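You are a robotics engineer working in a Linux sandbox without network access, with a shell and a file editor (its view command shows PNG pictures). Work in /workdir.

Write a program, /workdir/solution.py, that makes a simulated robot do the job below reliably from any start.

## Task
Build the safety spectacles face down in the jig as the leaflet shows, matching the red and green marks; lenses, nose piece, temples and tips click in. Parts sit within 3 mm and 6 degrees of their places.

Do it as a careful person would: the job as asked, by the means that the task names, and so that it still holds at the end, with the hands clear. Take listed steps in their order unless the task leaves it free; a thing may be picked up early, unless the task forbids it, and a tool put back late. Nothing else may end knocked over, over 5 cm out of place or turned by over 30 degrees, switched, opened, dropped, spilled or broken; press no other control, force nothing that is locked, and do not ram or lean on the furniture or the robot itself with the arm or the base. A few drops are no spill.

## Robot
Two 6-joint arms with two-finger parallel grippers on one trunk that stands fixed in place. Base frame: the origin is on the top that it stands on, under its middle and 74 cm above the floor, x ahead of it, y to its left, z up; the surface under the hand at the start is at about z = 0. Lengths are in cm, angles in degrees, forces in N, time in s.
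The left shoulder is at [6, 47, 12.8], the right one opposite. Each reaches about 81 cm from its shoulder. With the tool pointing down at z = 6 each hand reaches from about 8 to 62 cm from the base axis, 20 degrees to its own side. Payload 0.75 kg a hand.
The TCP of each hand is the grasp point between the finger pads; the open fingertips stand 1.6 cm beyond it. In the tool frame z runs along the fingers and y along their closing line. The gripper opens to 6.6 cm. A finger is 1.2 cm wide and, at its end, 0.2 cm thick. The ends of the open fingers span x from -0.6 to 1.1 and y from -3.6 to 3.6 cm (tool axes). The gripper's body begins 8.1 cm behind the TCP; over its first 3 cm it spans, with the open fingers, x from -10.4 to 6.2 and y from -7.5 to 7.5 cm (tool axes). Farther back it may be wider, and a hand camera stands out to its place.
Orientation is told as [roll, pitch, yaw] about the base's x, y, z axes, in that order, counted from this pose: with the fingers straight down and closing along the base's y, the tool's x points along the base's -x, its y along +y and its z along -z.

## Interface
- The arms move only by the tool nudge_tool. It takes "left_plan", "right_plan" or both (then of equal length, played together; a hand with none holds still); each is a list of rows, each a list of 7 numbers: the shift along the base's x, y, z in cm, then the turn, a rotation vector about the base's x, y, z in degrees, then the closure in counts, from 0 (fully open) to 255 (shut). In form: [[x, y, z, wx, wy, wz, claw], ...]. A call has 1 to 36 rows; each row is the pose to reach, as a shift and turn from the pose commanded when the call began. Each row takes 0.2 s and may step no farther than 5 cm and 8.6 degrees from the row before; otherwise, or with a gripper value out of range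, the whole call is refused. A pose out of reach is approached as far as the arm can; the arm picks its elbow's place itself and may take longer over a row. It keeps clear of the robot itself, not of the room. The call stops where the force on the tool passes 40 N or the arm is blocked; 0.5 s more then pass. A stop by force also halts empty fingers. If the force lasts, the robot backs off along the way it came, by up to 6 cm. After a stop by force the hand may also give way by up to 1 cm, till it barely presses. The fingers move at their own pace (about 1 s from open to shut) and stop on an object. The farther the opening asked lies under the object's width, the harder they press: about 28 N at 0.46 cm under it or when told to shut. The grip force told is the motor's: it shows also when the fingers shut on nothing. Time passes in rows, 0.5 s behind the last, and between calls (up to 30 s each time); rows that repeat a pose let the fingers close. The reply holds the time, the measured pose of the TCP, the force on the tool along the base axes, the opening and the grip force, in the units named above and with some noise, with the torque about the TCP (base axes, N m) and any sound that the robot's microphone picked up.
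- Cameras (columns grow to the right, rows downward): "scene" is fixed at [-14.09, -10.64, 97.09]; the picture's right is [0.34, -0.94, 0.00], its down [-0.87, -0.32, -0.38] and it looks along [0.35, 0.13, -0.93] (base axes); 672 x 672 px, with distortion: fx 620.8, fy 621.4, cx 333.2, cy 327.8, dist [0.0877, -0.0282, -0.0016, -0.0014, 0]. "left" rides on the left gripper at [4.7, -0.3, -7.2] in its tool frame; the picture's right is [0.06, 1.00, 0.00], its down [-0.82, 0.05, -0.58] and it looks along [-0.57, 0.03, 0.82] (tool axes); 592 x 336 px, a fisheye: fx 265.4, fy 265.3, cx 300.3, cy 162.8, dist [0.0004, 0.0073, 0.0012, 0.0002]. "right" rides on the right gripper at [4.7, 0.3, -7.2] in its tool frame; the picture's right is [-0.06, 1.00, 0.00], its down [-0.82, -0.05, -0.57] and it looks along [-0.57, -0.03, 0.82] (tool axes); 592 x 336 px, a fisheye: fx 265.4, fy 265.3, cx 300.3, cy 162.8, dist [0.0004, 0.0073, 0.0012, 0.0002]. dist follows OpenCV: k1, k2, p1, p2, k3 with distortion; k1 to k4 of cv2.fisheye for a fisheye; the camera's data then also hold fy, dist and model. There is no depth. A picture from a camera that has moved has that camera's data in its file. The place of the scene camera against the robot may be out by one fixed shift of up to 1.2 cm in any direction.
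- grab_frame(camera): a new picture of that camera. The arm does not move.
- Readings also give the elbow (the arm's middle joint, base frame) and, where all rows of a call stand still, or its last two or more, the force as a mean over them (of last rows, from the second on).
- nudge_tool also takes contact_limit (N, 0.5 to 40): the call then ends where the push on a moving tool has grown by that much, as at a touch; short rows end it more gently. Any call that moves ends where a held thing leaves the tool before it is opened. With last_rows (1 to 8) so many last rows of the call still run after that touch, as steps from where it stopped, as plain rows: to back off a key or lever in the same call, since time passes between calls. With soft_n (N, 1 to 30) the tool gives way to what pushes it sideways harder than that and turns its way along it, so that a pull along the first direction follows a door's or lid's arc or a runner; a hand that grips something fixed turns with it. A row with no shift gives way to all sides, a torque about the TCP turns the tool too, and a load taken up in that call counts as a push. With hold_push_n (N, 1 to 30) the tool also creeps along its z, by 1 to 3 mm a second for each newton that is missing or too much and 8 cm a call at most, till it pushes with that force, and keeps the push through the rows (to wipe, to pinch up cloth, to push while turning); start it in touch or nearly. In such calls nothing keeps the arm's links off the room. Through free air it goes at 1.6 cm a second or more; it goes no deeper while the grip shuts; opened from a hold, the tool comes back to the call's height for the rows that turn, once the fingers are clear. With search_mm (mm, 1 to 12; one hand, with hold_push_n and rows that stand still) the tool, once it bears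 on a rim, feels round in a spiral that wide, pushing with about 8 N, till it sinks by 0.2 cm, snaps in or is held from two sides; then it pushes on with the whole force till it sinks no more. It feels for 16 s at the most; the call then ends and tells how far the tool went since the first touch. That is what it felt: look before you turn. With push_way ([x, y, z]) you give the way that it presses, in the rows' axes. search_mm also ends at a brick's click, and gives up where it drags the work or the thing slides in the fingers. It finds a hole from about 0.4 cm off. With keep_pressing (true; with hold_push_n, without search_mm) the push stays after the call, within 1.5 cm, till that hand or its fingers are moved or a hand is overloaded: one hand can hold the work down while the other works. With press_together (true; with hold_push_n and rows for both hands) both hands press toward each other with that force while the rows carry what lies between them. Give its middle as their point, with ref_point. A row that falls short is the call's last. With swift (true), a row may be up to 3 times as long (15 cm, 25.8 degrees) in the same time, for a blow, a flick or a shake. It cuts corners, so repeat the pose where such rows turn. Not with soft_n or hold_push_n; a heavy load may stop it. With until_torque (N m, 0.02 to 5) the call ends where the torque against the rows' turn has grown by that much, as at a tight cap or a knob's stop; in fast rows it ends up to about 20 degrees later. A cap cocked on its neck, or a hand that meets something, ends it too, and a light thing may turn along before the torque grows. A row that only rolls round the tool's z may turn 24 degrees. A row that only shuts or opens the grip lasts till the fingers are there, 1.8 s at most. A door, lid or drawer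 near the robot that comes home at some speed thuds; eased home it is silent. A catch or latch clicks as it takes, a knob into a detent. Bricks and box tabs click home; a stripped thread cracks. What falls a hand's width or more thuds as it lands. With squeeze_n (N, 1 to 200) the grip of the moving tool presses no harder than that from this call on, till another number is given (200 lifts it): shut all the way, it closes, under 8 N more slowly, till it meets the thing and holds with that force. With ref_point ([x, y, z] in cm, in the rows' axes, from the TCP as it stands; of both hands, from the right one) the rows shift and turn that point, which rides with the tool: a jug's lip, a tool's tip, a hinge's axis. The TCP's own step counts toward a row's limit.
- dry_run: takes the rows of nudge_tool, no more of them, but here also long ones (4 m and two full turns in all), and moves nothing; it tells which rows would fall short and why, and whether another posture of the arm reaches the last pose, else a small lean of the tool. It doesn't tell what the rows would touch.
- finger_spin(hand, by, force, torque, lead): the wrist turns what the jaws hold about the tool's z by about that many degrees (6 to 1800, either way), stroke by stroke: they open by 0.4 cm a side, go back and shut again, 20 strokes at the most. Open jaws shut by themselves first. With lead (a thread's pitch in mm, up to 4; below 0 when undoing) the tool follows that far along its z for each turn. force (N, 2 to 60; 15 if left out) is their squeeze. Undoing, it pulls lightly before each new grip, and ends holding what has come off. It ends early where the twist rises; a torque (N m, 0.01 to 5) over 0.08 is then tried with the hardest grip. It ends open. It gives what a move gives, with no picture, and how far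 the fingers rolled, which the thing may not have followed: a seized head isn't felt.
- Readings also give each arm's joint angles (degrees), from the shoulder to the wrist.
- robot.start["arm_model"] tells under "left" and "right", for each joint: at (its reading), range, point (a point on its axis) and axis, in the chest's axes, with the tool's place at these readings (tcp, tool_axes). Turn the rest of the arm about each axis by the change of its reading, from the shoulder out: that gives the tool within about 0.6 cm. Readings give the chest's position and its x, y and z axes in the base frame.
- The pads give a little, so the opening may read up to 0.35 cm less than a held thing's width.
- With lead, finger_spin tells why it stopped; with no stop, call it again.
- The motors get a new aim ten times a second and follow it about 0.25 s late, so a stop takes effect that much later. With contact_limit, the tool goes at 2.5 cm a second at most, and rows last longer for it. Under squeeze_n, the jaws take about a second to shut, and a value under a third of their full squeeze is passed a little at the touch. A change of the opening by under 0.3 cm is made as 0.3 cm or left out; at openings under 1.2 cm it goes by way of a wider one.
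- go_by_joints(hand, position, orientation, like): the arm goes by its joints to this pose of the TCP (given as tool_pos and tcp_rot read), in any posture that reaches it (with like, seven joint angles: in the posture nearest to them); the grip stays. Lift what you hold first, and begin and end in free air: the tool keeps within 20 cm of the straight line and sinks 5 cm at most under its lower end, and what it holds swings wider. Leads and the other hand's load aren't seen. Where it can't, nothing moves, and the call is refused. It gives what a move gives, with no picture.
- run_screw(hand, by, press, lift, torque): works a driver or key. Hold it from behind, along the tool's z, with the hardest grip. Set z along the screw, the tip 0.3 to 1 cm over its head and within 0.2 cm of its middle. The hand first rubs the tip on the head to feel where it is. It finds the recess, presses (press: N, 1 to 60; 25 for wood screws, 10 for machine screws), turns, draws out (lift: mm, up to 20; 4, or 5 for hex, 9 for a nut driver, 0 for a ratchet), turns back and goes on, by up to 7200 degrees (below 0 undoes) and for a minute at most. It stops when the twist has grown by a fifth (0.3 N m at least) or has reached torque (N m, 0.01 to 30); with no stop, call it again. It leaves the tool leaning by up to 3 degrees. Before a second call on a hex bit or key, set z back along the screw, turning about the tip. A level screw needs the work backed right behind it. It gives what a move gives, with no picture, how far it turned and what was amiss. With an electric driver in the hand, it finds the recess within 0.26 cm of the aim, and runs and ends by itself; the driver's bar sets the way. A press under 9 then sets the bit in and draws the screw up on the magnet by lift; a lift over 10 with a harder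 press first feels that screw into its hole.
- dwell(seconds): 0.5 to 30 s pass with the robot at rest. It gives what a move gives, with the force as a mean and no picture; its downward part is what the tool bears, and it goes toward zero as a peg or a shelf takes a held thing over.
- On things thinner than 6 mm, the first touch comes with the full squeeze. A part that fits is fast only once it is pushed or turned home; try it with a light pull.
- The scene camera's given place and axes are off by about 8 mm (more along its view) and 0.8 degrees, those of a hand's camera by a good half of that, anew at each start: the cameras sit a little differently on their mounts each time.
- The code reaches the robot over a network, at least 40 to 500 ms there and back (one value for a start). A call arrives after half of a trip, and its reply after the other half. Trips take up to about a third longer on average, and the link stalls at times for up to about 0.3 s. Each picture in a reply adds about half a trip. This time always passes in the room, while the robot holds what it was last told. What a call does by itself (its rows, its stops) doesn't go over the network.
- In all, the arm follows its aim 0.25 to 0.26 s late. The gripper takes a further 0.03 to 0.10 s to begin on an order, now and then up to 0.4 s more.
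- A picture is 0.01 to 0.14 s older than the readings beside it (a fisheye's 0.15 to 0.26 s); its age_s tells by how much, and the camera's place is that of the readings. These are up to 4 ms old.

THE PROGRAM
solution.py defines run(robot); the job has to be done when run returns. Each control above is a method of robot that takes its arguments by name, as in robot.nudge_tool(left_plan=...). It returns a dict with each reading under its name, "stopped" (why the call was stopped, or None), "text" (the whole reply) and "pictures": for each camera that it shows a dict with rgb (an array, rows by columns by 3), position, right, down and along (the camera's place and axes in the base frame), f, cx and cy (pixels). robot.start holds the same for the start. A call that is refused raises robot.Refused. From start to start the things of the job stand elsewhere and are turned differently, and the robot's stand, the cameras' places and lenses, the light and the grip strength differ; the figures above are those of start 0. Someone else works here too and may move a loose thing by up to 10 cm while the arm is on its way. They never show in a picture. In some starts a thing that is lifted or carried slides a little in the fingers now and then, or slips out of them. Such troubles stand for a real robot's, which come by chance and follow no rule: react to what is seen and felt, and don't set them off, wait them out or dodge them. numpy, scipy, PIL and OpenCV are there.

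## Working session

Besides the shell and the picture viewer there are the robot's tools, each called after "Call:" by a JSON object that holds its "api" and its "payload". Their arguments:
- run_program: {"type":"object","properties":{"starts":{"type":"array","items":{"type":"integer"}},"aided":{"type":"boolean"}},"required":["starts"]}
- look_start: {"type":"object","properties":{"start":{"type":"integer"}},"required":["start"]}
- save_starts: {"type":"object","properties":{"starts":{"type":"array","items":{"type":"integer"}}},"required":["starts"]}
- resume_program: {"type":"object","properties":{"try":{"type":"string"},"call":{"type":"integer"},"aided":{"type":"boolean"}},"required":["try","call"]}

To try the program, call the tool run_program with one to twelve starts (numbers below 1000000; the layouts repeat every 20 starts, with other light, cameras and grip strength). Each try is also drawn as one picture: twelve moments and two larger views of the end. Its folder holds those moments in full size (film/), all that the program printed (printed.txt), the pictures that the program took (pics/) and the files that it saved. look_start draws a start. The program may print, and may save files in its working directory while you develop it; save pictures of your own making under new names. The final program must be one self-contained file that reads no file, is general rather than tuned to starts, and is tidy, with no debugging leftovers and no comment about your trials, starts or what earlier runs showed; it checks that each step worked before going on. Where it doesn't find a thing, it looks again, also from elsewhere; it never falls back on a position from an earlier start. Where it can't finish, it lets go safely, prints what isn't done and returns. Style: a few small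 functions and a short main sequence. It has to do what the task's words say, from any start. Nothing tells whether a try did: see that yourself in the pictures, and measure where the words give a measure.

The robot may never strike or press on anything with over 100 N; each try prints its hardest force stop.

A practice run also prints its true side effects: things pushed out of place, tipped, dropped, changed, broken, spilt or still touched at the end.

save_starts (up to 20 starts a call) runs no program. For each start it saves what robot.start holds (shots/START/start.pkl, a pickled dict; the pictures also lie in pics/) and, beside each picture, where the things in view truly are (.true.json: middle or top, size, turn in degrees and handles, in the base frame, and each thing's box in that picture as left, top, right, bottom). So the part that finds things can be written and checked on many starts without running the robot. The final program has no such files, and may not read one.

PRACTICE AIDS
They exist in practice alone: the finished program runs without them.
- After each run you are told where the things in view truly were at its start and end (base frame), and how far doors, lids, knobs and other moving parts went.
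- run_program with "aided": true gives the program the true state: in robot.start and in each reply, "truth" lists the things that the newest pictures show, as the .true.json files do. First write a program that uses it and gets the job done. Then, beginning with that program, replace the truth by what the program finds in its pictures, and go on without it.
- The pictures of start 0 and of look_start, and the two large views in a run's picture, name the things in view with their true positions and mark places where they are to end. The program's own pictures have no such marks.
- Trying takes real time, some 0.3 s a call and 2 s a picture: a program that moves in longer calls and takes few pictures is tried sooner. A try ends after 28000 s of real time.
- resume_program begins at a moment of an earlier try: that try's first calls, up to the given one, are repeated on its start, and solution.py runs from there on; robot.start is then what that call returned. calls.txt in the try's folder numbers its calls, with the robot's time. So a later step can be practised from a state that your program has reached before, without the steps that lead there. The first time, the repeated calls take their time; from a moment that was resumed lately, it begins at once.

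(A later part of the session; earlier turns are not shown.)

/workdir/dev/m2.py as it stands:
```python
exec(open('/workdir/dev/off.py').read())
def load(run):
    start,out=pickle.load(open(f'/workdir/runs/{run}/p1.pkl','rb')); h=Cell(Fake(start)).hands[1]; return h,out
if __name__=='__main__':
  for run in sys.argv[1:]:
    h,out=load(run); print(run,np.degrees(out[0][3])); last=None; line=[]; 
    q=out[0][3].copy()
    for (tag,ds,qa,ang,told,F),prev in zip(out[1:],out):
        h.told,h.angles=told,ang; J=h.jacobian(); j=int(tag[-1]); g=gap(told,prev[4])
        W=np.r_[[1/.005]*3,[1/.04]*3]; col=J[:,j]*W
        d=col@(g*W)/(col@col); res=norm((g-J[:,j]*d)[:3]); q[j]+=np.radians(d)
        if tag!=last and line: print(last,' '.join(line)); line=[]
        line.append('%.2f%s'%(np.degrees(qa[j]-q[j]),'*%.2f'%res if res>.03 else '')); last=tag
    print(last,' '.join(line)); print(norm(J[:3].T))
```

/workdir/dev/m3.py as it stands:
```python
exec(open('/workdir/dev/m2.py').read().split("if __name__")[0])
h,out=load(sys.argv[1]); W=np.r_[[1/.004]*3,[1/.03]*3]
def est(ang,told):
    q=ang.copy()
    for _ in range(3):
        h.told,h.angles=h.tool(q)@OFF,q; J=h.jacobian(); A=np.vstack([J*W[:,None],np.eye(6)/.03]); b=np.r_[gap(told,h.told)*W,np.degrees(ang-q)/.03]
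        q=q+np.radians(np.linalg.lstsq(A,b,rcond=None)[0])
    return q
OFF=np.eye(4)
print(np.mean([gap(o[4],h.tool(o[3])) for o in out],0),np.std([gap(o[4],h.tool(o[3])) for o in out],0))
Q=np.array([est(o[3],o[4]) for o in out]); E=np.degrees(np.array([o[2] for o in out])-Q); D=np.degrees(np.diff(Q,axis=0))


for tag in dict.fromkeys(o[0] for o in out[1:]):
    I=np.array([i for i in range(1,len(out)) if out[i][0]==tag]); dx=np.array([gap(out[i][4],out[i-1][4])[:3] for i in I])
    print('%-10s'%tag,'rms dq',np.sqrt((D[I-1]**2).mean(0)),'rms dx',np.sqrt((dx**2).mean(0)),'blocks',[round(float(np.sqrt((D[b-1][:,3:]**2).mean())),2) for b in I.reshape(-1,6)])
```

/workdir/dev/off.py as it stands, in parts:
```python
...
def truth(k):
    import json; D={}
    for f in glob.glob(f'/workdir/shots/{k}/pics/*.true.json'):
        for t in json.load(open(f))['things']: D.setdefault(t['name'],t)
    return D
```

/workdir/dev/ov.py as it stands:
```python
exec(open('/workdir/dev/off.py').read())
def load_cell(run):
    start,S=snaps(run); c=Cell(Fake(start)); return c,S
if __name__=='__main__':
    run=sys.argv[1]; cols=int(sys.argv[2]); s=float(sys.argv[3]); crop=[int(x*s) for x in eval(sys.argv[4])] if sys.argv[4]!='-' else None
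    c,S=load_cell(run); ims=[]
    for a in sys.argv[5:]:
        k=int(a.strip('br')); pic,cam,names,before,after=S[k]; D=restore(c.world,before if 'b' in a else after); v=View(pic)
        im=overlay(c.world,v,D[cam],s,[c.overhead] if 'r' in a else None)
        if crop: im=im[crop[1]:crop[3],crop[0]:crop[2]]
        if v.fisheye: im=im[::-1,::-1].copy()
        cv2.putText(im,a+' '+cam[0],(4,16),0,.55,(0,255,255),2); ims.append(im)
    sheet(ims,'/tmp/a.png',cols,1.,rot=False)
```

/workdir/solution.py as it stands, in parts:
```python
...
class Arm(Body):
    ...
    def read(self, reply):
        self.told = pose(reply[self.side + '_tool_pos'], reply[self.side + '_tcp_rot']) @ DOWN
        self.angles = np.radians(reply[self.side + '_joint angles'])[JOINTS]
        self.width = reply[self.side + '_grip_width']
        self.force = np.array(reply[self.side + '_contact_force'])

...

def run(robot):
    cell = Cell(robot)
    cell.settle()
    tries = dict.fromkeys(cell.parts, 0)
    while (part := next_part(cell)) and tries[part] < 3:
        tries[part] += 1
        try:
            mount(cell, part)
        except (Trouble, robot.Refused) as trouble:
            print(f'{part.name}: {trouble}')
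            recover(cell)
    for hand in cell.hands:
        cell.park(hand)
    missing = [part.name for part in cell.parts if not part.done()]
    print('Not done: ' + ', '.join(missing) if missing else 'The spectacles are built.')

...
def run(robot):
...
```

Call:
{"api": "run_program", "payload": {"starts": [0,2], "aided": true}}

```text
start 0: the program ran to its end; ended at 371 s after 202 calls; force stops 0; side effects: none; picture: runs/026_start0/film.png
truly, at the start (base frame, cm): frame front middle [22.5, 27.0, 3.0], turned -90.0 degrees; side shield middle [22.1, -15.5, 3.2], turned -90.0 degrees; side shield middle [22.1, -20.5, 3.2], turned -90.0 degrees; red-dot lens middle [32.0, 32.0, 2.8], turned -90.0 degrees; red-band temple middle [31.0, -15.5, 6.2], turned -90.0 degrees; ear tip middle [29.9, -25.5, 4.0], turned -90.0 degrees; green-dot lens middle [32.2, 22.0, 2.8], turned -92.0 degrees; green-band temple middle [31.0, -20.5, 6.2], turned -90.0 degrees; ear tip middle [29.9, -30.5, 4.0], turned -90.0 degrees; nose piece middle [30.6, -38.3, 0.8], turned 94.0 degrees; leaflet middle [51.0, -10.6, 13.3], turned -93.0 degrees; steel test ball middle [44.0, 29.0, 1.2], turned -90.0 degrees
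truly, at the end (base frame, cm): frame front middle [22.5, 27.0, 3.0], turned -90.0 degrees; side shield middle [22.1, -15.5, 3.2], turned -90.0 degrees; side shield middle [22.1, -20.5, 3.2], turned -90.0 degrees; red-dot lens middle [32.0, 32.0, 2.8], turned -90.0 degrees; red-band temple middle [31.0, -15.5, 6.2], turned -90.0 degrees; ear tip middle [29.9, -25.5, 4.0], turned -90.0 degrees; green-dot lens middle [32.2, 22.0, 2.8], turned -92.0 degrees; green-band temple middle [31.0, -20.5, 6.2], turned -90.0 degrees; ear tip middle [29.9, -30.5, 4.0], turned -90.0 degrees; nose piece middle [30.6, -38.3, 0.8], turned 94.0 degrees; leaflet middle [51.0, -10.6, 13.3], turned -93.0 degrees; steel test ball middle [44.0, 29.0, 1.2], turned -90.0 degrees

start 2: the program ran to its end; ended at 398 s after 203 calls; force stops 0; side effects: none; picture: runs/026_start2/film.png
truly, at the start (base frame, cm): frame front middle [28.0, 22.0, 3.0], turned -91.0 degrees; side shield middle [27.1, -20.5, 3.2], turned -90.0 degrees; side shield middle [27.1, -25.5, 3.2], turned -90.0 degrees; red-dot lens middle [37.0, 27.0, 2.8], turned -90.0 degrees; red-band temple middle [36.0, -20.5, 6.2], turned -90.0 degrees; ear tip middle [34.9, -30.5, 4.0], turned -90.0 degrees; green-dot lens middle [37.0, 18.8, 2.6], turned -98.0 degrees; green-band temple middle [36.0, -25.5, 6.2], turned -90.0 degrees; ear tip middle [34.9, -35.5, 4.0], turned -90.0 degrees; nose piece middle [42.7, -44.0, 0.8], turned -57.0 degrees; leaflet middle [52.0, -10.9, 13.3], turned -79.0 degrees
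truly, at the end (base frame, cm): frame front middle [28.0, 22.0, 3.0], turned -91.0 degrees; side shield middle [27.1, -20.5, 3.2], turned -90.0 degrees; side shield middle [27.1, -25.5, 3.2], turned -90.0 degrees; red-dot lens middle [37.0, 27.0, 2.8], turned -90.0 degrees; red-band temple middle [36.0, -20.5, 6.2], turned -90.0 degrees; ear tip middle [34.9, -30.5, 4.0], turned -90.0 degrees; green-dot lens middle [37.0, 18.8, 2.6], turned -98.0 degrees; green-band temple middle [36.0, -25.5, 6.2], turned -90.0 degrees; ear tip middle [34.9, -35.5, 4.0], turned -90.0 degrees; nose piece middle [42.7, -44.0, 0.8], turned -57.0 degrees; leaflet middle [52.0, -10.9, 13.3], turned -79.0 degrees; steel test ball middle [49.0, 24.0, 1.2], turned -90.0 degrees
```

```bash
cd /workdir; python dev/m3.py 026_start0;  python dev/m3.py 026_start2
```

```text
[ 0.02 -0.03  0.03  0.05  0.03 -0.03] [0.03 0.02 0.04 0.05 0.04 0.05]
plain.3    rms dq [0.03 0.05 0.04 0.11 0.1  0.12] rms dx [0.03 0.02 0.05] blocks [0.11, 0.07, 0.13]
limit.3    rms dq [0.02 0.02 0.04 0.09 0.1  0.08] rms dx [0.03 0.02 0.03] blocks [0.13, 0.06, 0.06]
soft.3     rms dq [0.01 0.02 0.02 0.06 0.06 0.09] rms dx [0.01 0.02 0.02] blocks [0.02, 0.07, 0.1]
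plain3     rms dq [0.04 0.77 0.1  0.33 0.2  0.31] rms dx [0.1  0.14 0.71] blocks [0.16, 0.32, 0.34]
limit3     rms dq [0.1  0.75 0.16 0.29 0.29 0.39] rms dx [0.12 0.13 0.72] blocks [0.32, 0.31, 0.34]
soft3      rms dq [0.03 0.7  0.04 0.31 0.17 0.31] rms dx [0.08 0.12 0.65] blocks [0.11, 0.37, 0.26]
slow.3/10  rms dq [0.02 0.04 0.05 0.22 0.16 0.2 ] rms dx [0.05 0.04 0.07] blocks [0.22, 0.24, 0.1]
slow.6/36  rms dq [0.07 0.04 0.13 0.33 0.44 0.41] rms dx [0.08 0.09 0.11] blocks [0.45, 0.36, 0.36]
plain.1    rms dq [0.01 0.01 0.03 0.06 0.09 0.08] rms dx [0.01 0.02 0.02] blocks [0.03, 0.08, 0.1]
plain.06   rms dq [0.01 0.02 0.03 0.02 0.02 0.03] rms dx [0.01 0.01 0.01] blocks [0.01, 0.02, 0.04]
torque3    rms dq [0.05 0.74 0.15 0.38 0.2  0.42] rms dx [0.06 0.14 0.69] blocks [0.36, 0.41, 0.27]
[ 0.03  0.01  0.02  0.05  0.02 -0.04] [0.03 0.02 0.03 0.05 0.04 0.05]
plain.3    rms dq [0.04 0.06 0.07 0.19 0.18 0.18] rms dx [0.04 0.04 0.06] blocks [0.28, 0.13, 0.08]
limit.3    rms dq [0.01 0.02 0.04 0.06 0.06 0.09] rms dx [0.01 0.01 0.04] blocks [0.06, 0.06, 0.1]
soft.3     rms dq [0.01 0.01 0.04 0.05 0.08 0.07] rms dx [0.02 0.02 0.02] blocks [0.04, 0.04, 0.1]
plain3     rms dq [0.06 0.98 0.11 0.2  0.2  0.21] rms dx [0.09 0.13 0.92] blocks [0.15, 0.2, 0.26]
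limit3     rms dq [0.08 0.63 0.09 0.19 0.25 0.26] rms dx [0.1  0.12 0.59] blocks [0.21, 0.27, 0.22]
soft3      rms dq [0.02 0.75 0.03 0.22 0.16 0.17] rms dx [0.1 0.1 0.7] blocks [0.12, 0.25, 0.16]
slow.3/10  rms dq [0.02 0.08 0.04 0.1  0.12 0.11] rms dx [0.03 0.02 0.08] blocks [0.1, 0.15, 0.06]
slow.6/36  rms dq [0.03 0.04 0.1  0.32 0.36 0.36] rms dx [0.04 0.08 0.08] blocks [0.34, 0.38, 0.31]
plain.1    rms dq [0.01 0.01 0.02 0.02 0.02 0.03] rms dx [0.01 0.01 0.01] blocks [0.01, 0.02, 0.04]
plain.06   rms dq [0.01 0.01 0.02 0.01 0.03 0.02] rms dx [0.01 0.01 0.01] blocks [0.02, 0.01, 0.02]
torque3    rms dq [0.08 0.87 0.11 0.24 0.27 0.31] rms dx [0.09 0.16 0.81] blocks [0.26, 0.26, 0.31]
```

```bash
cd /workdir; sed -n 226,300p runs/023_start0/log.txt | cut -c1-190 | grep -v "sink True"; tail -12 runs/023_start0/log.txt; python - <<'E'
import pickle
for k,t in pickle.load(open('runs/023_start0/truth.pkl','rb')).items(): print(k,t.get('middle'),t.get('turn'),t.get('size'))
E
```

```text
 700   907 MARK redshi1
 704   910    look 91 r 0.6s ben:0.99 redtem:0.74 redshi:0.53  |redshi moved [ 0.   -0.01  0.01  0.46 -0.14 -0.02] |redtem moved [-0.03 -0.18 -0.33 -0.   -0.04 -0.16]
 708   913    look 92 r 0.8s ben:1.00 redtem:0.63 redshi:0.52  |redshi moved [ 0.01 -0.01  0.01  0.04 -0.17  0.36] |redtem moved [-0.02 -0.08  0.12 -0.32  0.16  0.19]
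 715   920   sink False r w3.95 F [-2. -8. -2.] lead [ 0.11  0.23 -0.55] [ 0.04  0.05 11.48  0.34 -0.04 -0.09]
 727   929   sink False r w3.95 F [ 4.  5. 13.] lead [-0.38 -0.33 -2.24] [ 0.14  0.15  9.46  0.97 -0.3  -0.24]
 727   929   thread False r w3.95 F [ 4.  5. 13.] lead [-0.38 -0.33 -2.24] redshi [ 0.14  0.15  9.46  0.97 -0.3  -0.24]
 731   932    look 93 r 0.6s ben:1.00 redtem:0.83 redshi:0.53  |redshi moved [-0.   -0.02  0.02 -0.08 -0.01 -0.03] |redtem moved [-0.06 -0.03  0.09 -0.28  0.16  0.07]
 740   940    look 94 r 0.6s ben:0.98 redtem:0.75 redshi:0.53  |redshi moved [ 0.   -0.01  0.    0.14 -0.11  0.21] |redtem moved [ 0.01 -0.04  0.04 -0.11  0.   -0.04]
 749   948   sink False r w3.95 F [1. 1. 1.] lead [ 0.25  0.11 -1.43] [ 0.09  0.21 11.26  0.59 -0.17 -0.13]
 760   957   sink False r w3.95 F [ 2.  6. 12.] lead [-0.08 -0.52 -2.12] [-0.06  0.22  9.31  1.11 -0.28  0.02]
 760   957   thread False r w3.95 F [ 2.  6. 12.] lead [-0.08 -0.52 -2.12] redshi [-0.06  0.22  9.31  1.11 -0.28  0.02]
 764   960    look 95 r 0.6s ben:1.00 redtem:0.76 redshi:0.51  |redshi moved [ 0.    0.    0.01  0.38 -0.06 -0.04] |redtem moved [ 0.07  0.07  0.13  0.27  0.06 -0.03]
 776   970   sink False r w3.95 F [ 0. -1.  0.] lead [-0.14  0.17 -0.84] [ 0.01  0.01 11.38  0.19 -0.09 -0.1 ]
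 777   970    look 96 r 0.6s ben:1.00 redtem:0.84 redshi:0.51  |redshi moved [ 0.   -0.    0.    0.18 -0.09  0.01] |redtem moved [-0.08 -0.05 -0.08 -0.21  0.01 -0.02]
 794   985   sink False r w3.95 F [ 3.  6. 13.] lead [-0.37 -0.26 -2.07] [-0.06  0.14  9.28  1.2  -0.29  0.1 ]
 794   985   thread False r w3.95 F [ 3.  6. 13.] lead [-0.37 -0.26 -2.07] redshi [-0.06  0.14  9.28  1.2  -0.29  0.1 ]
 798   988    look 97 r 0.6s ben:1.00 redtem:0.76 redshi:0.51  |redshi moved [ 0.    0.    0.01  0.29 -0.06 -0.03] |redtem moved [ 0.01  0.09  0.09  0.43  0.02 -0.06]
 802   991    look 98 r 0.6s ben:1.00 redtem:0.73 redshi:0.57  |redshi moved [-0.   -0.01  0.01  0.44 -0.04 -0.08] |redtem moved [-0.03 -0.1  -0.11 -0.29  0.02  0.16]
 809   998   sink False r w3.95 F [-2. -5. -2.] lead [ 0.22  0.28 -0.4 ] [-0.1  -0.15 11.63  0.45 -0.12 -0.05]
 811   999   sink False r w3.95 F [-4. -8. -2.] lead [ 0.11  0.06 -1.43] [-0.02 -0.07 11.9   0.44 -0.03  0.1 ]
 811   999   thread False r w3.95 F [-4. -8. -2.] lead [ 0.11  0.06 -1.43] redshi [-0.02 -0.07 11.9   0.44 -0.03  0.1 ]
 814  1001    look 99 r 0.6s ben:0.99 redtem:0.91 redshi:0.56  |redshi moved [-0.   -0.    0.01  0.18 -0.   -0.05] |redtem moved [-0.   -0.    0.02  0.1  -0.01  0.16]
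 820  1006    look 100 r 0.7s ben:1.00 redtem:0.72 redshi:0.49  |redshi moved [ 0.   -0.01  0.01 -0.49 -0.02 -0.04] |redtem moved [-0.01  0.08 -0.07 -0.17  0.03  0.22]
 828  1014   sink False r w3.95 F [-2. -5.  7.] lead [-0.08  0.08 -2.29] [ 0.09 -0.14 11.06 -0.2  -0.17  0.28]
 845  1028   sink False r w3.95 F [ 2. 10.  4.] lead [ 0.55 -0.46 -0.91] [ 0.05  0.08  3.47  0.24 -0.16 -0.46]
 845  1028   thread True r w3.95 F [ 2. 10.  4.] lead [ 0.55 -0.46 -0.91] redshi [ 0.05  0.08  3.47  0.24 -0.16 -0.46]
 850  1034   let_go r w5.46 F [ 1.  4. -1.] lead [ 0.08 -0.09  0.75] redshi [-0.05  0.12  3.47  0.33  0.01 -0.24] redtem [  0.02   0.41  -0.53  -0.49   0.23 -10.7 ]
 851  1034    look 101 r 0.9s ben:1.00 fra:0.60 redshi:0.07  |fra moved [ 0.03 -0.15  0.42 -0.28 -0.19  0.22] |redshi moved [ 0.06 -0.12  0.5   0.62 -0.28 -1.13]
 851  1034 END redshi True [-0.    0.   -0.    0.07  0.    0.02] frame [-0.15 -0.08  0.07  0.1   0.68 -0.35]
 851  1034 MARK redtip0
 858  1058    look 102 r 1.0s ben:0.96 redtem:0.48 redshi:0.27 redtip:0.94  |redtip moved [-0.08  0.22 -0.45 -0.29  0.45 -0.16]
 862  1062    look 103 r 1.1s ben:0.97 redtip:0.98  |redtip moved [ 0.14  0.04  0.29  0.11 -0.14  0.26]
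 864  1065    go True 2 [ 0.01 -0.05 -0.    0.05 -0.04  0.04] [ 1. -1. -1.]
 869  1069    look 104 r 1.8s ben:0.95 redtem:0.70 redtip:1.00  |redtip moved [-0.03 -0.01  0.01  0.28 -0.02 -0.1 ] |redtem moved [-0.12 -0.05  0.15  0.03  0.08  0.06]
 869  1069   take redtip [ 12.01 -38.41  -7.42   0.4   -5.5   11.71] inhand [-0.05 -0.03  0.03 -0.13  0.14  0.02] grip right direct w1.01 open 2.4 [  0.    0.3   1.   -0.  -50.   90. ]
 879  1091    look 105 r 0.1s ben:1.00 redtem:1.00 redtip:1.00  |redtip moved [ 0.    0.   -0.01  0.05  0.04 -0.03] |redtem moved [ 0.03 -0.07 -0.17 -0.15 -0.22 -0.12]
 883  1094    look 106 r 0.1s ben:1.00 redtem:0.97 redtip:1.00  |redtip moved [ 0.    0.   -0.   -0.06  0.   -0.03] |redtem moved [ 0.01 -0.03  0.01 -0.1   0.05 -0.1 ]
 890  1101   sink False r w1.01 F [1. 2. 9.] lead [ 0.03 -0.3  -1.44] [ 0.04  0.14  1.87  0.66 -0.19 -0.08]
 890  1101   thread False r w1.01 F [1. 2. 9.] lead [ 0.03 -0.3  -1.44] redtip [ 0.04  0.14  1.87  0.66 -0.19 -0.08]
 896  1105    look 107 r 0.1s ben:1.00 redtem:1.00 redtip:1.00  |redtip moved [ 0.   -0.    0.   -0.18 -0.12 -0.07] |redtem moved [-0.11 -0.26 -0.16 -0.44  0.09  0.12]
 904  1111    look 108 r 0.1s ben:0.98 redtem:1.00 redtip:1.00  |redtip moved [ 0.   -0.   -0.   -0.02 -0.04 -0.05] |redtem moved [ 0.12  0.16  0.13  0.47 -0.01 -0.33]
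 908  1115   sink False r w1.01 F [-1.  0.  4.] lead [ 0.17  0.03 -1.37] [-0.1   0.02  1.93  0.2   0.01  0.15]
 908  1115   thread False r w1.01 F [-1.  0.  4.] lead [ 0.17  0.03 -1.37] redtip [-0.1   0.02  1.93  0.2   0.01  0.15]
 912  1118    look 109 r 0.1s ben:1.00 redtem:0.94 redtip:1.00  |redtip moved [ 0.   -0.    0.   -0.25 -0.1  -0.09] |redtem moved [-0.07  0.15  0.16  0.3  -0.03  0.23]
 920  1124    look 110 r 0.1s ben:1.00 redtem:1.00 redtip:1.00  |redtip moved [ 0.    0.02 -0.01  0.4  -0.07 -0.11] |redtem moved [ 0.02 -0.09 -0.17 -0.31  0.02 -0.01]
 926  1129   sink False r w1.01 F [ 0. -2.  4.] lead [ 0.08  0.07 -1.26] [-0.04  0.18  1.94  0.27  0.04 -0.14]
 926  1129   thread False r w1.01 F [ 0. -2.  4.] lead [ 0.08  0.07 -1.26] redtip [-0.04  0.18  1.94  0.27  0.04 -0.14]
 930  1132    look 111 r 0.1s ben:1.00 redtem:1.00 redtip:1.00  |redtip moved [ 0.   -0.01  0.   -0.3  -0.08 -0.07] |redtem moved [ 0.02  0.05  0.05  0.16  0.09 -0.03]
 938  1138   sink False r w1.01 F [-4. -5. -1.] lead [ 0.43  0.45 -0.92] [-0.14 -0.17  3.26  0.29  0.13  0.02]
 939  1138    look 112 r 0.1s ben:1.00 redtem:0.96 redtip:1.00  |redtip moved [ 0.   -0.    0.   -0.13 -0.01 -0.09] |redtem moved [-0.05 -0.03 -0.02 -0.16  0.05  0.07]
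 956  1153   sink False r w1.01 F [ 1.  1. 11.] lead [ 0.08 -0.16 -1.53] [ 0.05  0.12  1.91  0.96 -0.24 -0.02]
 956  1153   thread False r w1.01 F [ 1.  1. 11.] lead [ 0.08 -0.16 -1.53] redtip [ 0.05  0.12  1.91  0.96 -0.24 -0.02]
 960  1156    look 113 r 0.1s ben:1.00 redtem:1.00 redtip:1.00  |redtip moved [ 0.01 -0.01  0.   -0.31 -0.16 -0.03] |redtem moved [ 0.1   0.08  0.12  0.16 -0.12 -0.06]
 971  1165   sink False r w1.01 F [-0. -1.  0.] lead [ 0.14  0.09 -1.25] [ 0.03 -0.1   2.99  0.16  0.13  0.  ]
 972  1165    look 114 r 0.1s ben:1.00 redtem:0.88 redtip:1.00  |redtip moved [ 0.   -0.01  0.   -0.3  -0.04 -0.11] |redtem moved [-0.09 -0.03 -0.11 -0.2  -0.01  0.1 ]
 987  1178   sink False r w1.01 F [0. 0. 8.] lead [-0.05 -0.2  -1.49] [ 0.13  0.11  1.87  0.59  0.15 -0.23]
 987  1178   thread False r w1.01 F [0. 0. 8.] lead [-0.05 -0.2  -1.49] redtip [ 0.13  0.11  1.87  0.59  0.15 -0.23]
 991  1180    look 115 r 0.1s ben:1.00 redtem:0.95 redtip:0.97  |redtip moved [ 0.    0.02 -0.01  0.39 -0.09 -0.09] |redtem moved [ 0.04 -0.01 -0.02  0.09 -0.05  0.01]
1538  1625 TROUBLE red side ear tip it does not go in
1538  1625 END redtip False [ 0.12 -0.07  2.24 -1.61  0.05 -0.05] frame [0.26 0.14 0.08 0.2  0.01 1.21]
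1541  1637 FINAL fra False [0.26 0.14 0.08 0.2  0.01 1.21]
1541  1637 FINAL redlen True [-0.02 -0.03 -0.05 -0.47 -0.21  0.55]
1541  1637 FINAL grelen True [-0.03  0.01 -0.05 -0.08 -1.07  0.28]
1541  1637 FINAL nospie True [-0.01 -0.    0.08  0.44  0.36 -1.32]
1541  1637 FINAL gretem True [ -0.03   0.03  -0.02   0.47   0.42 -10.54]
1541  1637 FINAL redtem True [  0.06   0.42  -0.4    0.27   0.17 -11.79]
1541  1637 FINAL greshi True [ 0.01  0.01 -0.02 -0.05 -0.01 -0.  ]
1541  1637 FINAL redshi True [-0.    0.   -0.    0.07  0.    0.02]
1541  1637 FINAL redtip False [  8.96 -53.53  11.89 -56.09  -4.45 -60.21]
1541  1637 FINAL gretip False [  6.94 -19.65 -11.2   -0.29  -5.25   8.57]
frame front None None [15.6, 4.8, 1.1]
side shield None None [0.8, 4.0, 3.6]
red-dot lens None None [4.9, 3.9, 0.5]
red-band temple None None [0.4, 0.9, 11.2]
ear tip None None [0.7, 3.0, 5.2]
green-dot lens None None [4.9, 3.9, 0.5]
green-band temple None None [0.4, 0.9, 11.2]
nose piece None None [2.7, 3.0, 2.0]
steel test ball None None [1.6, 1.6, 1.6]
leaflet None None [42.0, 19.3, 26.5]
```

```bash
cd /workdir; python dev/ov.py 023_start0 2 3 "(170,90,430,300)" 64b 64 75b 75 105 105r
```

```text
(no output)
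```

View /tmp/a.png

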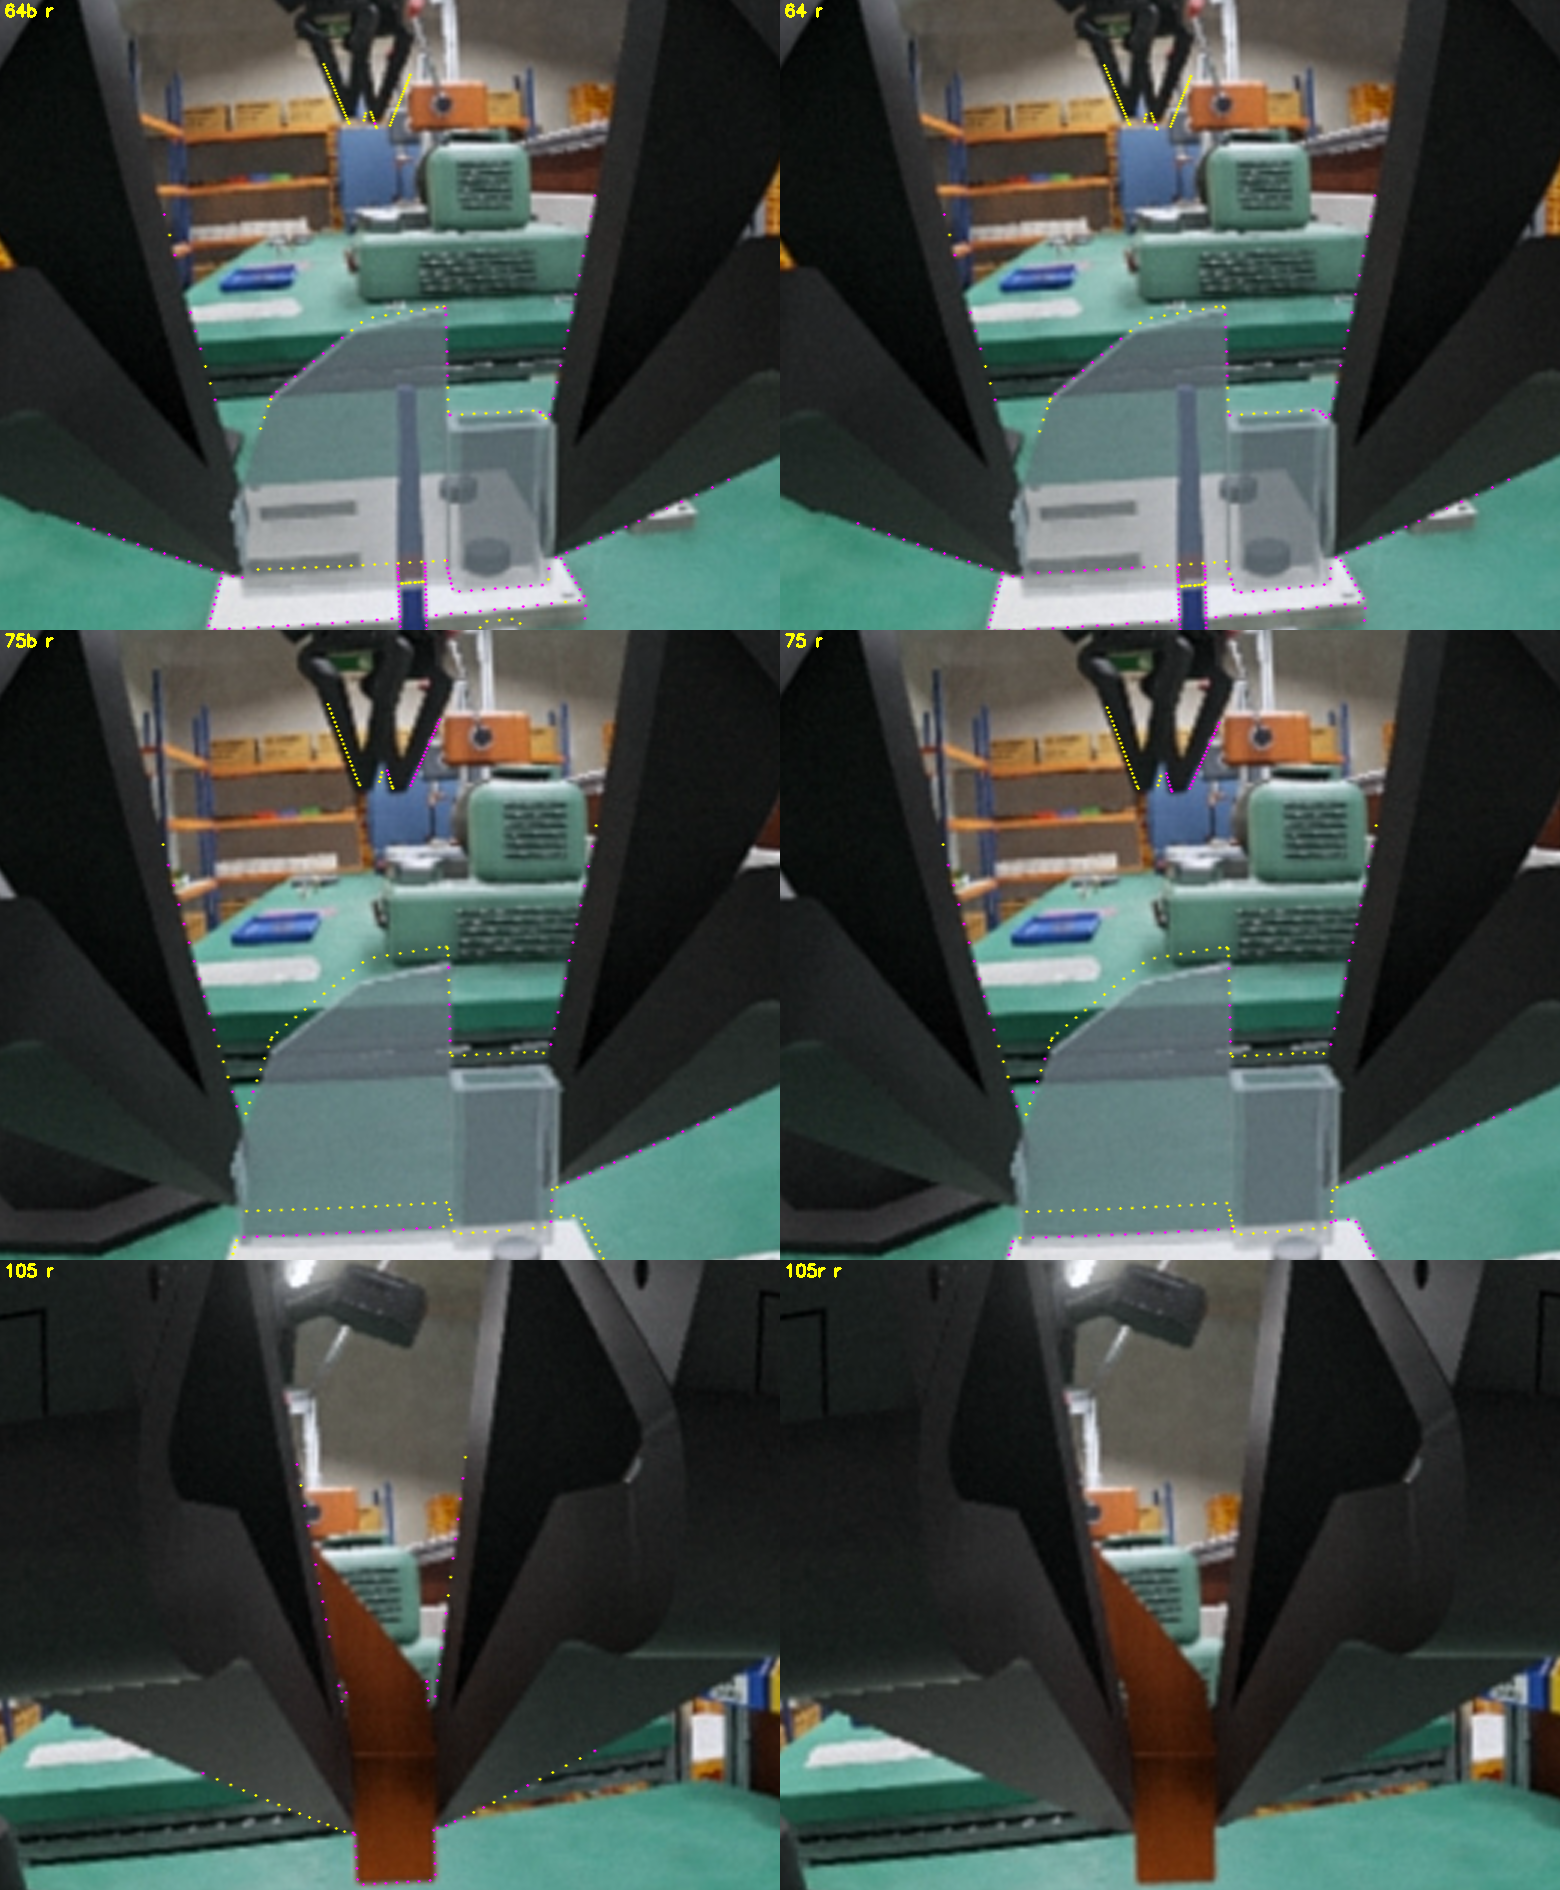

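```bash
cd /workdir; python dev/ov.py 023_start0 3 3 "(220,0,380,150)" 64b 64 75b 75 106 106r
```

```text
(no output)
```

View /tmp/a.png

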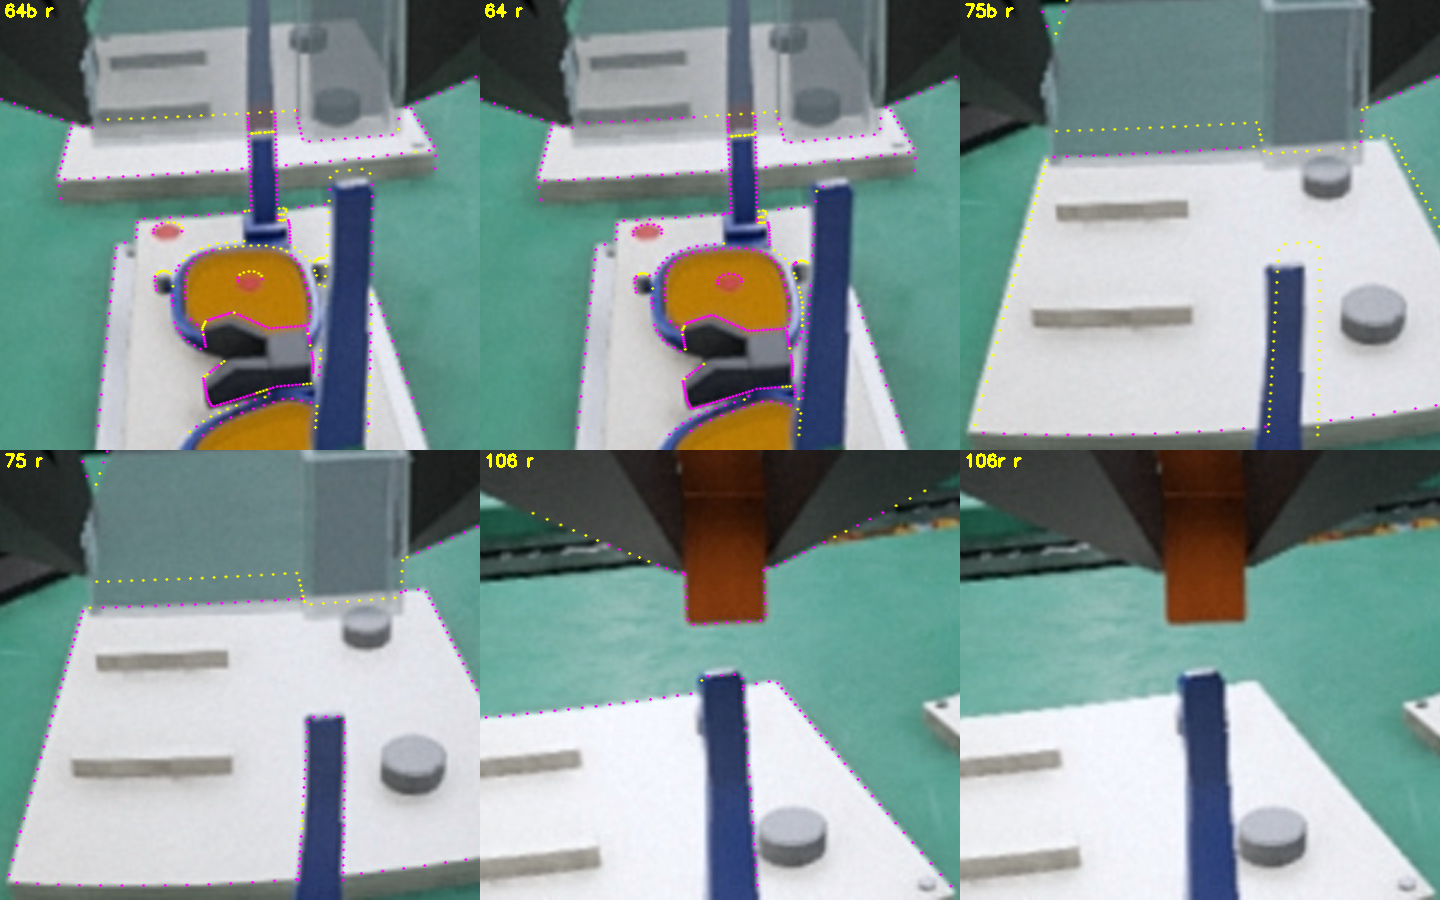

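```bash
cd /workdir; grep -il "itself\|blocked\|other arm\|other hand" runs/*/printed.txt runs/*/calls.txt runs/*/log.txt 2>/dev/null | head -20; grep -h -i "itself\|blocked\|other arm\|other hand" runs/*/printed.txt runs/*/calls.txt runs/*/log.txt 2>/dev/null | cut -c1-260 | head -20; head -3 runs/023_start0/calls.txt | cut -c1-300; cat dev/g0.py
```

```text
1 7.4 s nudge_tool
2 11.2 s nudge_tool
3 13.2 s nudge_tool
exec(open('/workdir/dev/off.py').read())
import time
for k in map(int,sys.argv[1:]):
    c=Cell(Fake(shot(k))); c.settle(); TR=truth(k); print('%2d'%k,c.bench.T[:2,3].round(),end=' ')
    while p:=next_part(c):
        if p.kind is LENS: p.shape=p.model
        if p.kind is NOSE:
            t=TR.get('nose piece')
            if t: p.T=pose((*t['centre'][:2],0),(0,0,t['yaw']+90))@pose((.9,0,.66),(0,-12.8,0)); p.shape=p.model
        if p.shape:
            try:
                g=choose_grip(c,p); r=rel(np.eye(4),g.T@pose(PAD)@DOWN); print(short(p.name)[::3]+short(p.name)[-1],g.hand.side[0]+('' if g.direct else 'STAGE')+str(p.kind.pinches.index(g.pinch))+('t' if g.opening-g.pinch.width<1 else ''),'%d/%d'%(round(r[4]),round(r[5])),end=' | ')
            except Trouble as e: print(short(p.name),'NONE',end=' | ')
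        p.shape=p.model; c.world.move(p,p.seat()@inv(p.T)); p.base=p.home; p.clicked=True
    print()
```

View /workdir/runs/023_start0/film.png

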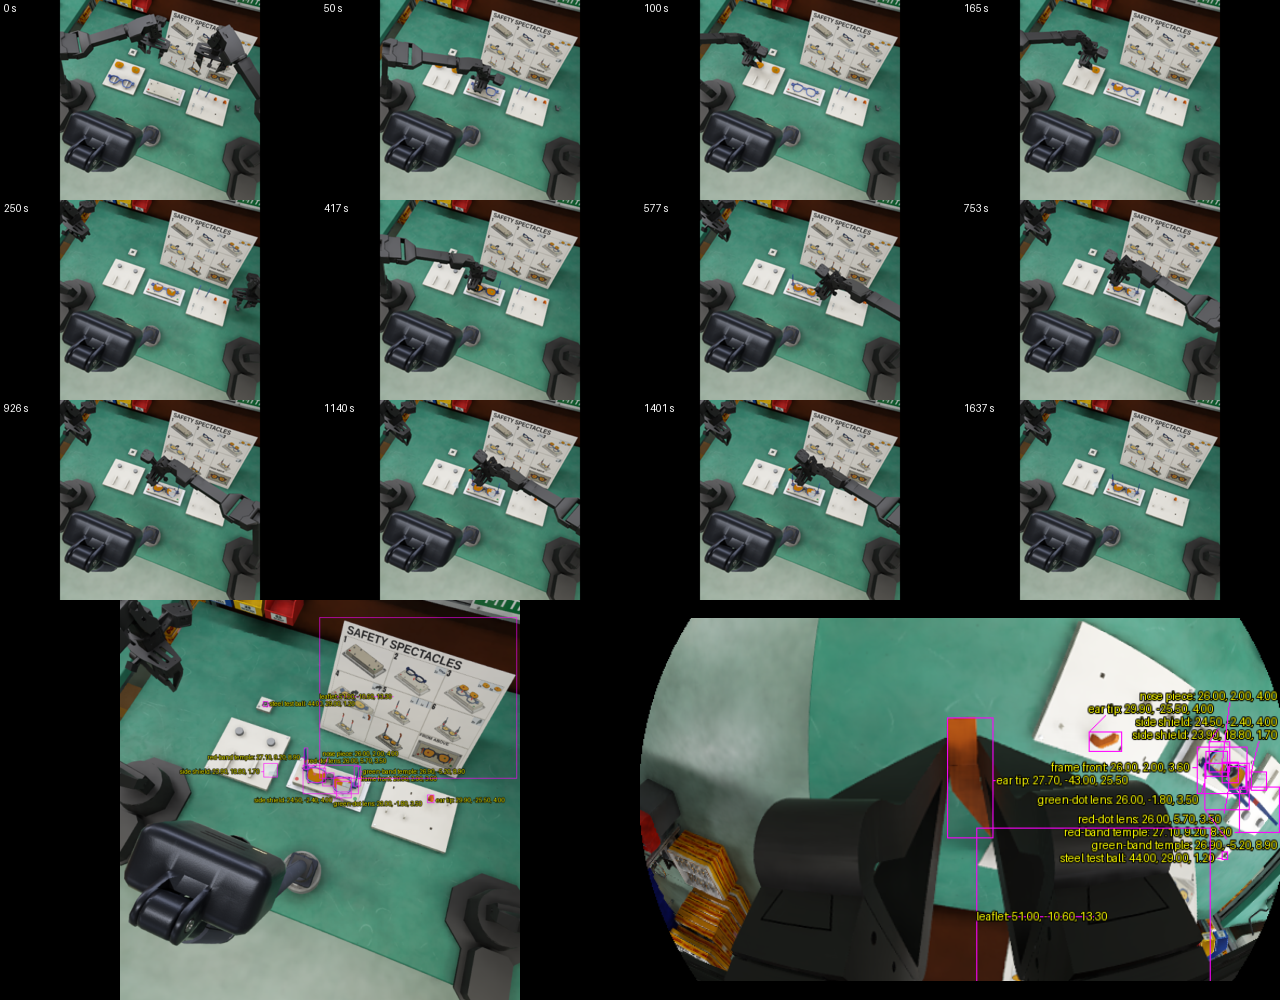

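```bash
cd /workdir; for r in runs/01[2-9]_start0 runs/020_start0; do echo $r $(wc -l < $r/calls.txt) $(ls $r/pics | grep -c left.png) $(ls $r/pics | grep -c right.png); done; grep -n -i "stop\|keep" runs/0[12]*/printed.txt | grep -v "None" | cut -c1-240 | head -20; ls runs/019_start0
```

```text
runs/012_start0 107 1 4
runs/013_start0 97 0 2
runs/014_start0 196 2 22
runs/015_start0 131 0 11
runs/016_start0 466 0 15
runs/017_start0 197 0 1
runs/018_start0 153 0 3
runs/019_start0 162 22 0
runs/020_start0 109 2 0
runs/013_start0/printed.txt:1:search t 110.9 w 0.28 F [-0.8 -0.2  2.4] stopped in row 5 (right hand): it sank and bears again, or is held from two sides; the commanded pose is now the measured one {'the right tool went since the first touch
runs/013_start0/printed.txt:2:['the right tool went since the first touch: [0.03, -0.09, -0.73]', 'heard: snap', 'stopped in row 5 (right hand): it sank and bears again, or is held from two sides; the commanded pose is now the measured one'
runs/013_start0/printed.txt:5:in t 110.9 w 0.28 F [-0.8 -0.2  2.4] stopped in row 5 (right hand): it sank and bears again, or is held from two sides; the commanded pose is now the measured one {'the right tool went since the first touch': [
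calls.txt
film
film.png
marks.pkl
pics
printed.txt
snaps.pkl
solution.py
```

```bash
cd /workdir; for r in 014 019 020; do echo == $r; python - <<E
s=open('runs/${r}_start0/solution.py').read()
print(s[s.rindex('\ndef run('):][:1700])
E
done; grep -v "^   " runs/019_start0/printed.txt | tail -8 | cut -c1-250
```

```text
== 014

def run(robot):
    c = resume(robot); robot = c.robot
    try:
        w = c.world; L, R = c.hands['left'], c.hands['right']; B = c.bench; F = c.parts['frame']; P = c.parts['green temple']
        R.lag[:] = 0; R.lead[:] = 0
        P.base = F; R.grip(2.5); say('open', R); w.loosen(F, .05, .5)
        R.shift((-4, 0, 3)); R.look(F); print(rel(F, P), rel(B, F))
        S = c.parts['green shield']; grip = hold((0, 0, 1.5), (0, -35, 0))
        R.shift((0, 0, 4)); R.go(pose((-3, 0, 6)) @ S.T @ grip, .6); R.look()
        pick(c, R, S, grip, .8, (2.5, 1))
        for z in (.8, 1, 1, 3): R.step(np.r_[0, 0, z, 0, 0, 0]); say('lift', R, rel(B, S))
        R.look(); say('lifted', R, rel(S.T @ grip, R))
        R.go(carry(R, S, B.T @ pose((-2, -18, 17))), 1); R.go(carry(R, S, P.T @ pose((0, 0, 13.2))), .5); R.look(); print(rel(P, S), rel(F, P))
        for z, tol in ((12, .2), (11.5, (.05, .04, .15))):
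            ok = R.go(carry(R, S, P.T @ pose((0, 0, z))), tol, tipof(R, S), tries=30); R.look(); say('over', R, ok, rel(P, S))
        mark(c, 'shield')
        for z in (10.9, 10.3, 9.5, 8.5, 7.5, 6.5, 5.5, 4.5, 3.5, 2.5, 1.7, 1.1):
            R.step(gap(carry(R, S, P.T @ pose((0, 0, z))), R.T)); say('down', R, rel(P, S))
            if z in (10.3, 7.5, 3.5, 1.1): R.look(F); print(rel(P, S), rel(B, F))
        S.base = P; R.grip(2.5); say('open', R); w.loosen(F, .05, .5); w.loosen(S, (.03, .03, .3), 2)
        R.shift((-3, 0, 5)); R.look(F); print(rel(P, S), rel(B, F))
        mark(c, 'shielded')
        S = c.parts['green tip']; grip = hold((0, 0, 1.8), (0, -35, 0))
        R.shift((-2, 0, 7)); R.go(B.T @ hold((-4, -27, 15), (0, -35, 0)), 1); R.go(pose((-2, 0, 6)) @ S.T @ grip,
== 019

def run(robot):
    global VERBOSE; VERBOSE = False
    c = resume(robot); robot = c.robot
    try:
        w = c.world; L, R = c.hands['left'], c.hands['right']; B = c.bench; F = c.parts['frame']
        for colour, off in (('green', (0, 0)), ('red', (.17, -.12))):
            P = c.parts[colour + ' lens']; grip = hold((0, 0, .3), (0, -15, -90)); L.grip(6.6)
            L.go(up(P.T @ grip, 8), 1); L.look(); print(rel(B, P), P.match)
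            pick(c, L, P, grip, 3.9, (4, 1.2))
            L.go(up(L.T, 4), 1); L.look(); say('lifted', L, rel(P.T @ grip, L), P.match)
            seat = F.T @ pose((off[0], RIM_Y * SIDES[colour] + off[1], .17))
            at = lambda: rel(seat, P)
            L.go(carry(L, P, up(seat, 4)), .6); L.look(); L.go(carry(L, P, up(seat, 1.2)), .2); L.look(F); print(at(), P.match, F.match)
            ok = L.go(carry(L, P, up(seat, .7)), (.06, .06, .15), tipof(L, P), tries=10)
            log = [at()[:3]]; still = 0
            for i in range(16):
                e = log[-1]; L.play([[-e[0] * .6, -e[1] * .6, -.2, 0, 0, 0]]); log.append(at()[:3])
                still = still + 1 if log[-1][2] < .5 and log[-2][2] - log[-1][2] < .05 else 0
                if log[-1][2] < .05 or still >= 2: break
            print(ok, ' '.join('%d,%d,%d' % tuple(np.round(p * 100)) for p in log), L.force)
            L.look(); print(at(), P.match)
            P.base = F; L.grip(5); say('open', L); w.loosen(P, .15, 3); L.go(up(L.T, 2), .5); L.look(F); print('released', at(), P.match, rel(B, F))
            mark(c, colour)
            L.grip(0); press = hold((0, 0, .55), (0, -15, -90))
            L.go(up(seat @ press, .5), .15)
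            L.play([np.zeros(6)] * 5, ho
== 020

def run(robot):
    global VERBOSE; VERBOSE = False
    c = resume(robot); robot = c.robot
    try:
        w = c.world; L, R = c.hands['left'], c.hands['right']; B = c.bench; F = c.parts['frame']
        P = c.parts['green lens']; seat = F.T @ pose((0, -RIM_Y, .17))
        L.grip(0); press = hold((0, 0, .6), (0, -15, -90))
        L.go(up(seat @ press, .4), .15)
        for i in range(16):
            e = gap(seat @ press, L.T); miss = apply(seat @ press, PAD) - apply(L.T, PAD)
            L.play([[miss[0] * .6, miss[1] * .6, -.4, *(.5 * e[3:])]]); say('push', L, -miss, -e[3:])
            if L.reply.get('heard') or L.force[2] > 32: break
        print(L.lead); L.relax(); say('relaxed', L, gap(seat @ press, L.T))
        L.shift((0, 0, 4)); L.grip(6.6); w.loosen(P, .15, 3); L.look(F); print('pressed', rel(seat, P), P.match, rel(B, F))
    finally: dump(robot)

False -9,10,61 -1,2,61 1,-3,42 4,-12,39 6,-17,35 [ 0.4 -0.5  5. ]
[-0.14 -0.05  0.39 -0.41 -0.44 -0.05] 0.921130851692082
open t 184.2 w 4.93 F [ 2.3 -2.3  4.3] 
released [-0.19  0.12  0.2   0.02  0.23  0.07] 0.9684587911545363 [-0.06  0.05  3.06  0.27  0.36 -0.3 ]
MARK red 154
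search t 210.3 w 0.0 F [ 5.  -6.4  7.3]  [-0.29, 0.06, 0.02] [-0.45 -0.16 -0.08 -1.16 -2.43  1.58]
pressed [-0.17  0.11  0.17 -0.37  0.01 -0.11] 0.9517727570961491 [-0.06  0.05  3.06  0.26  0.37 -0.27]
MARK lenses 162
```

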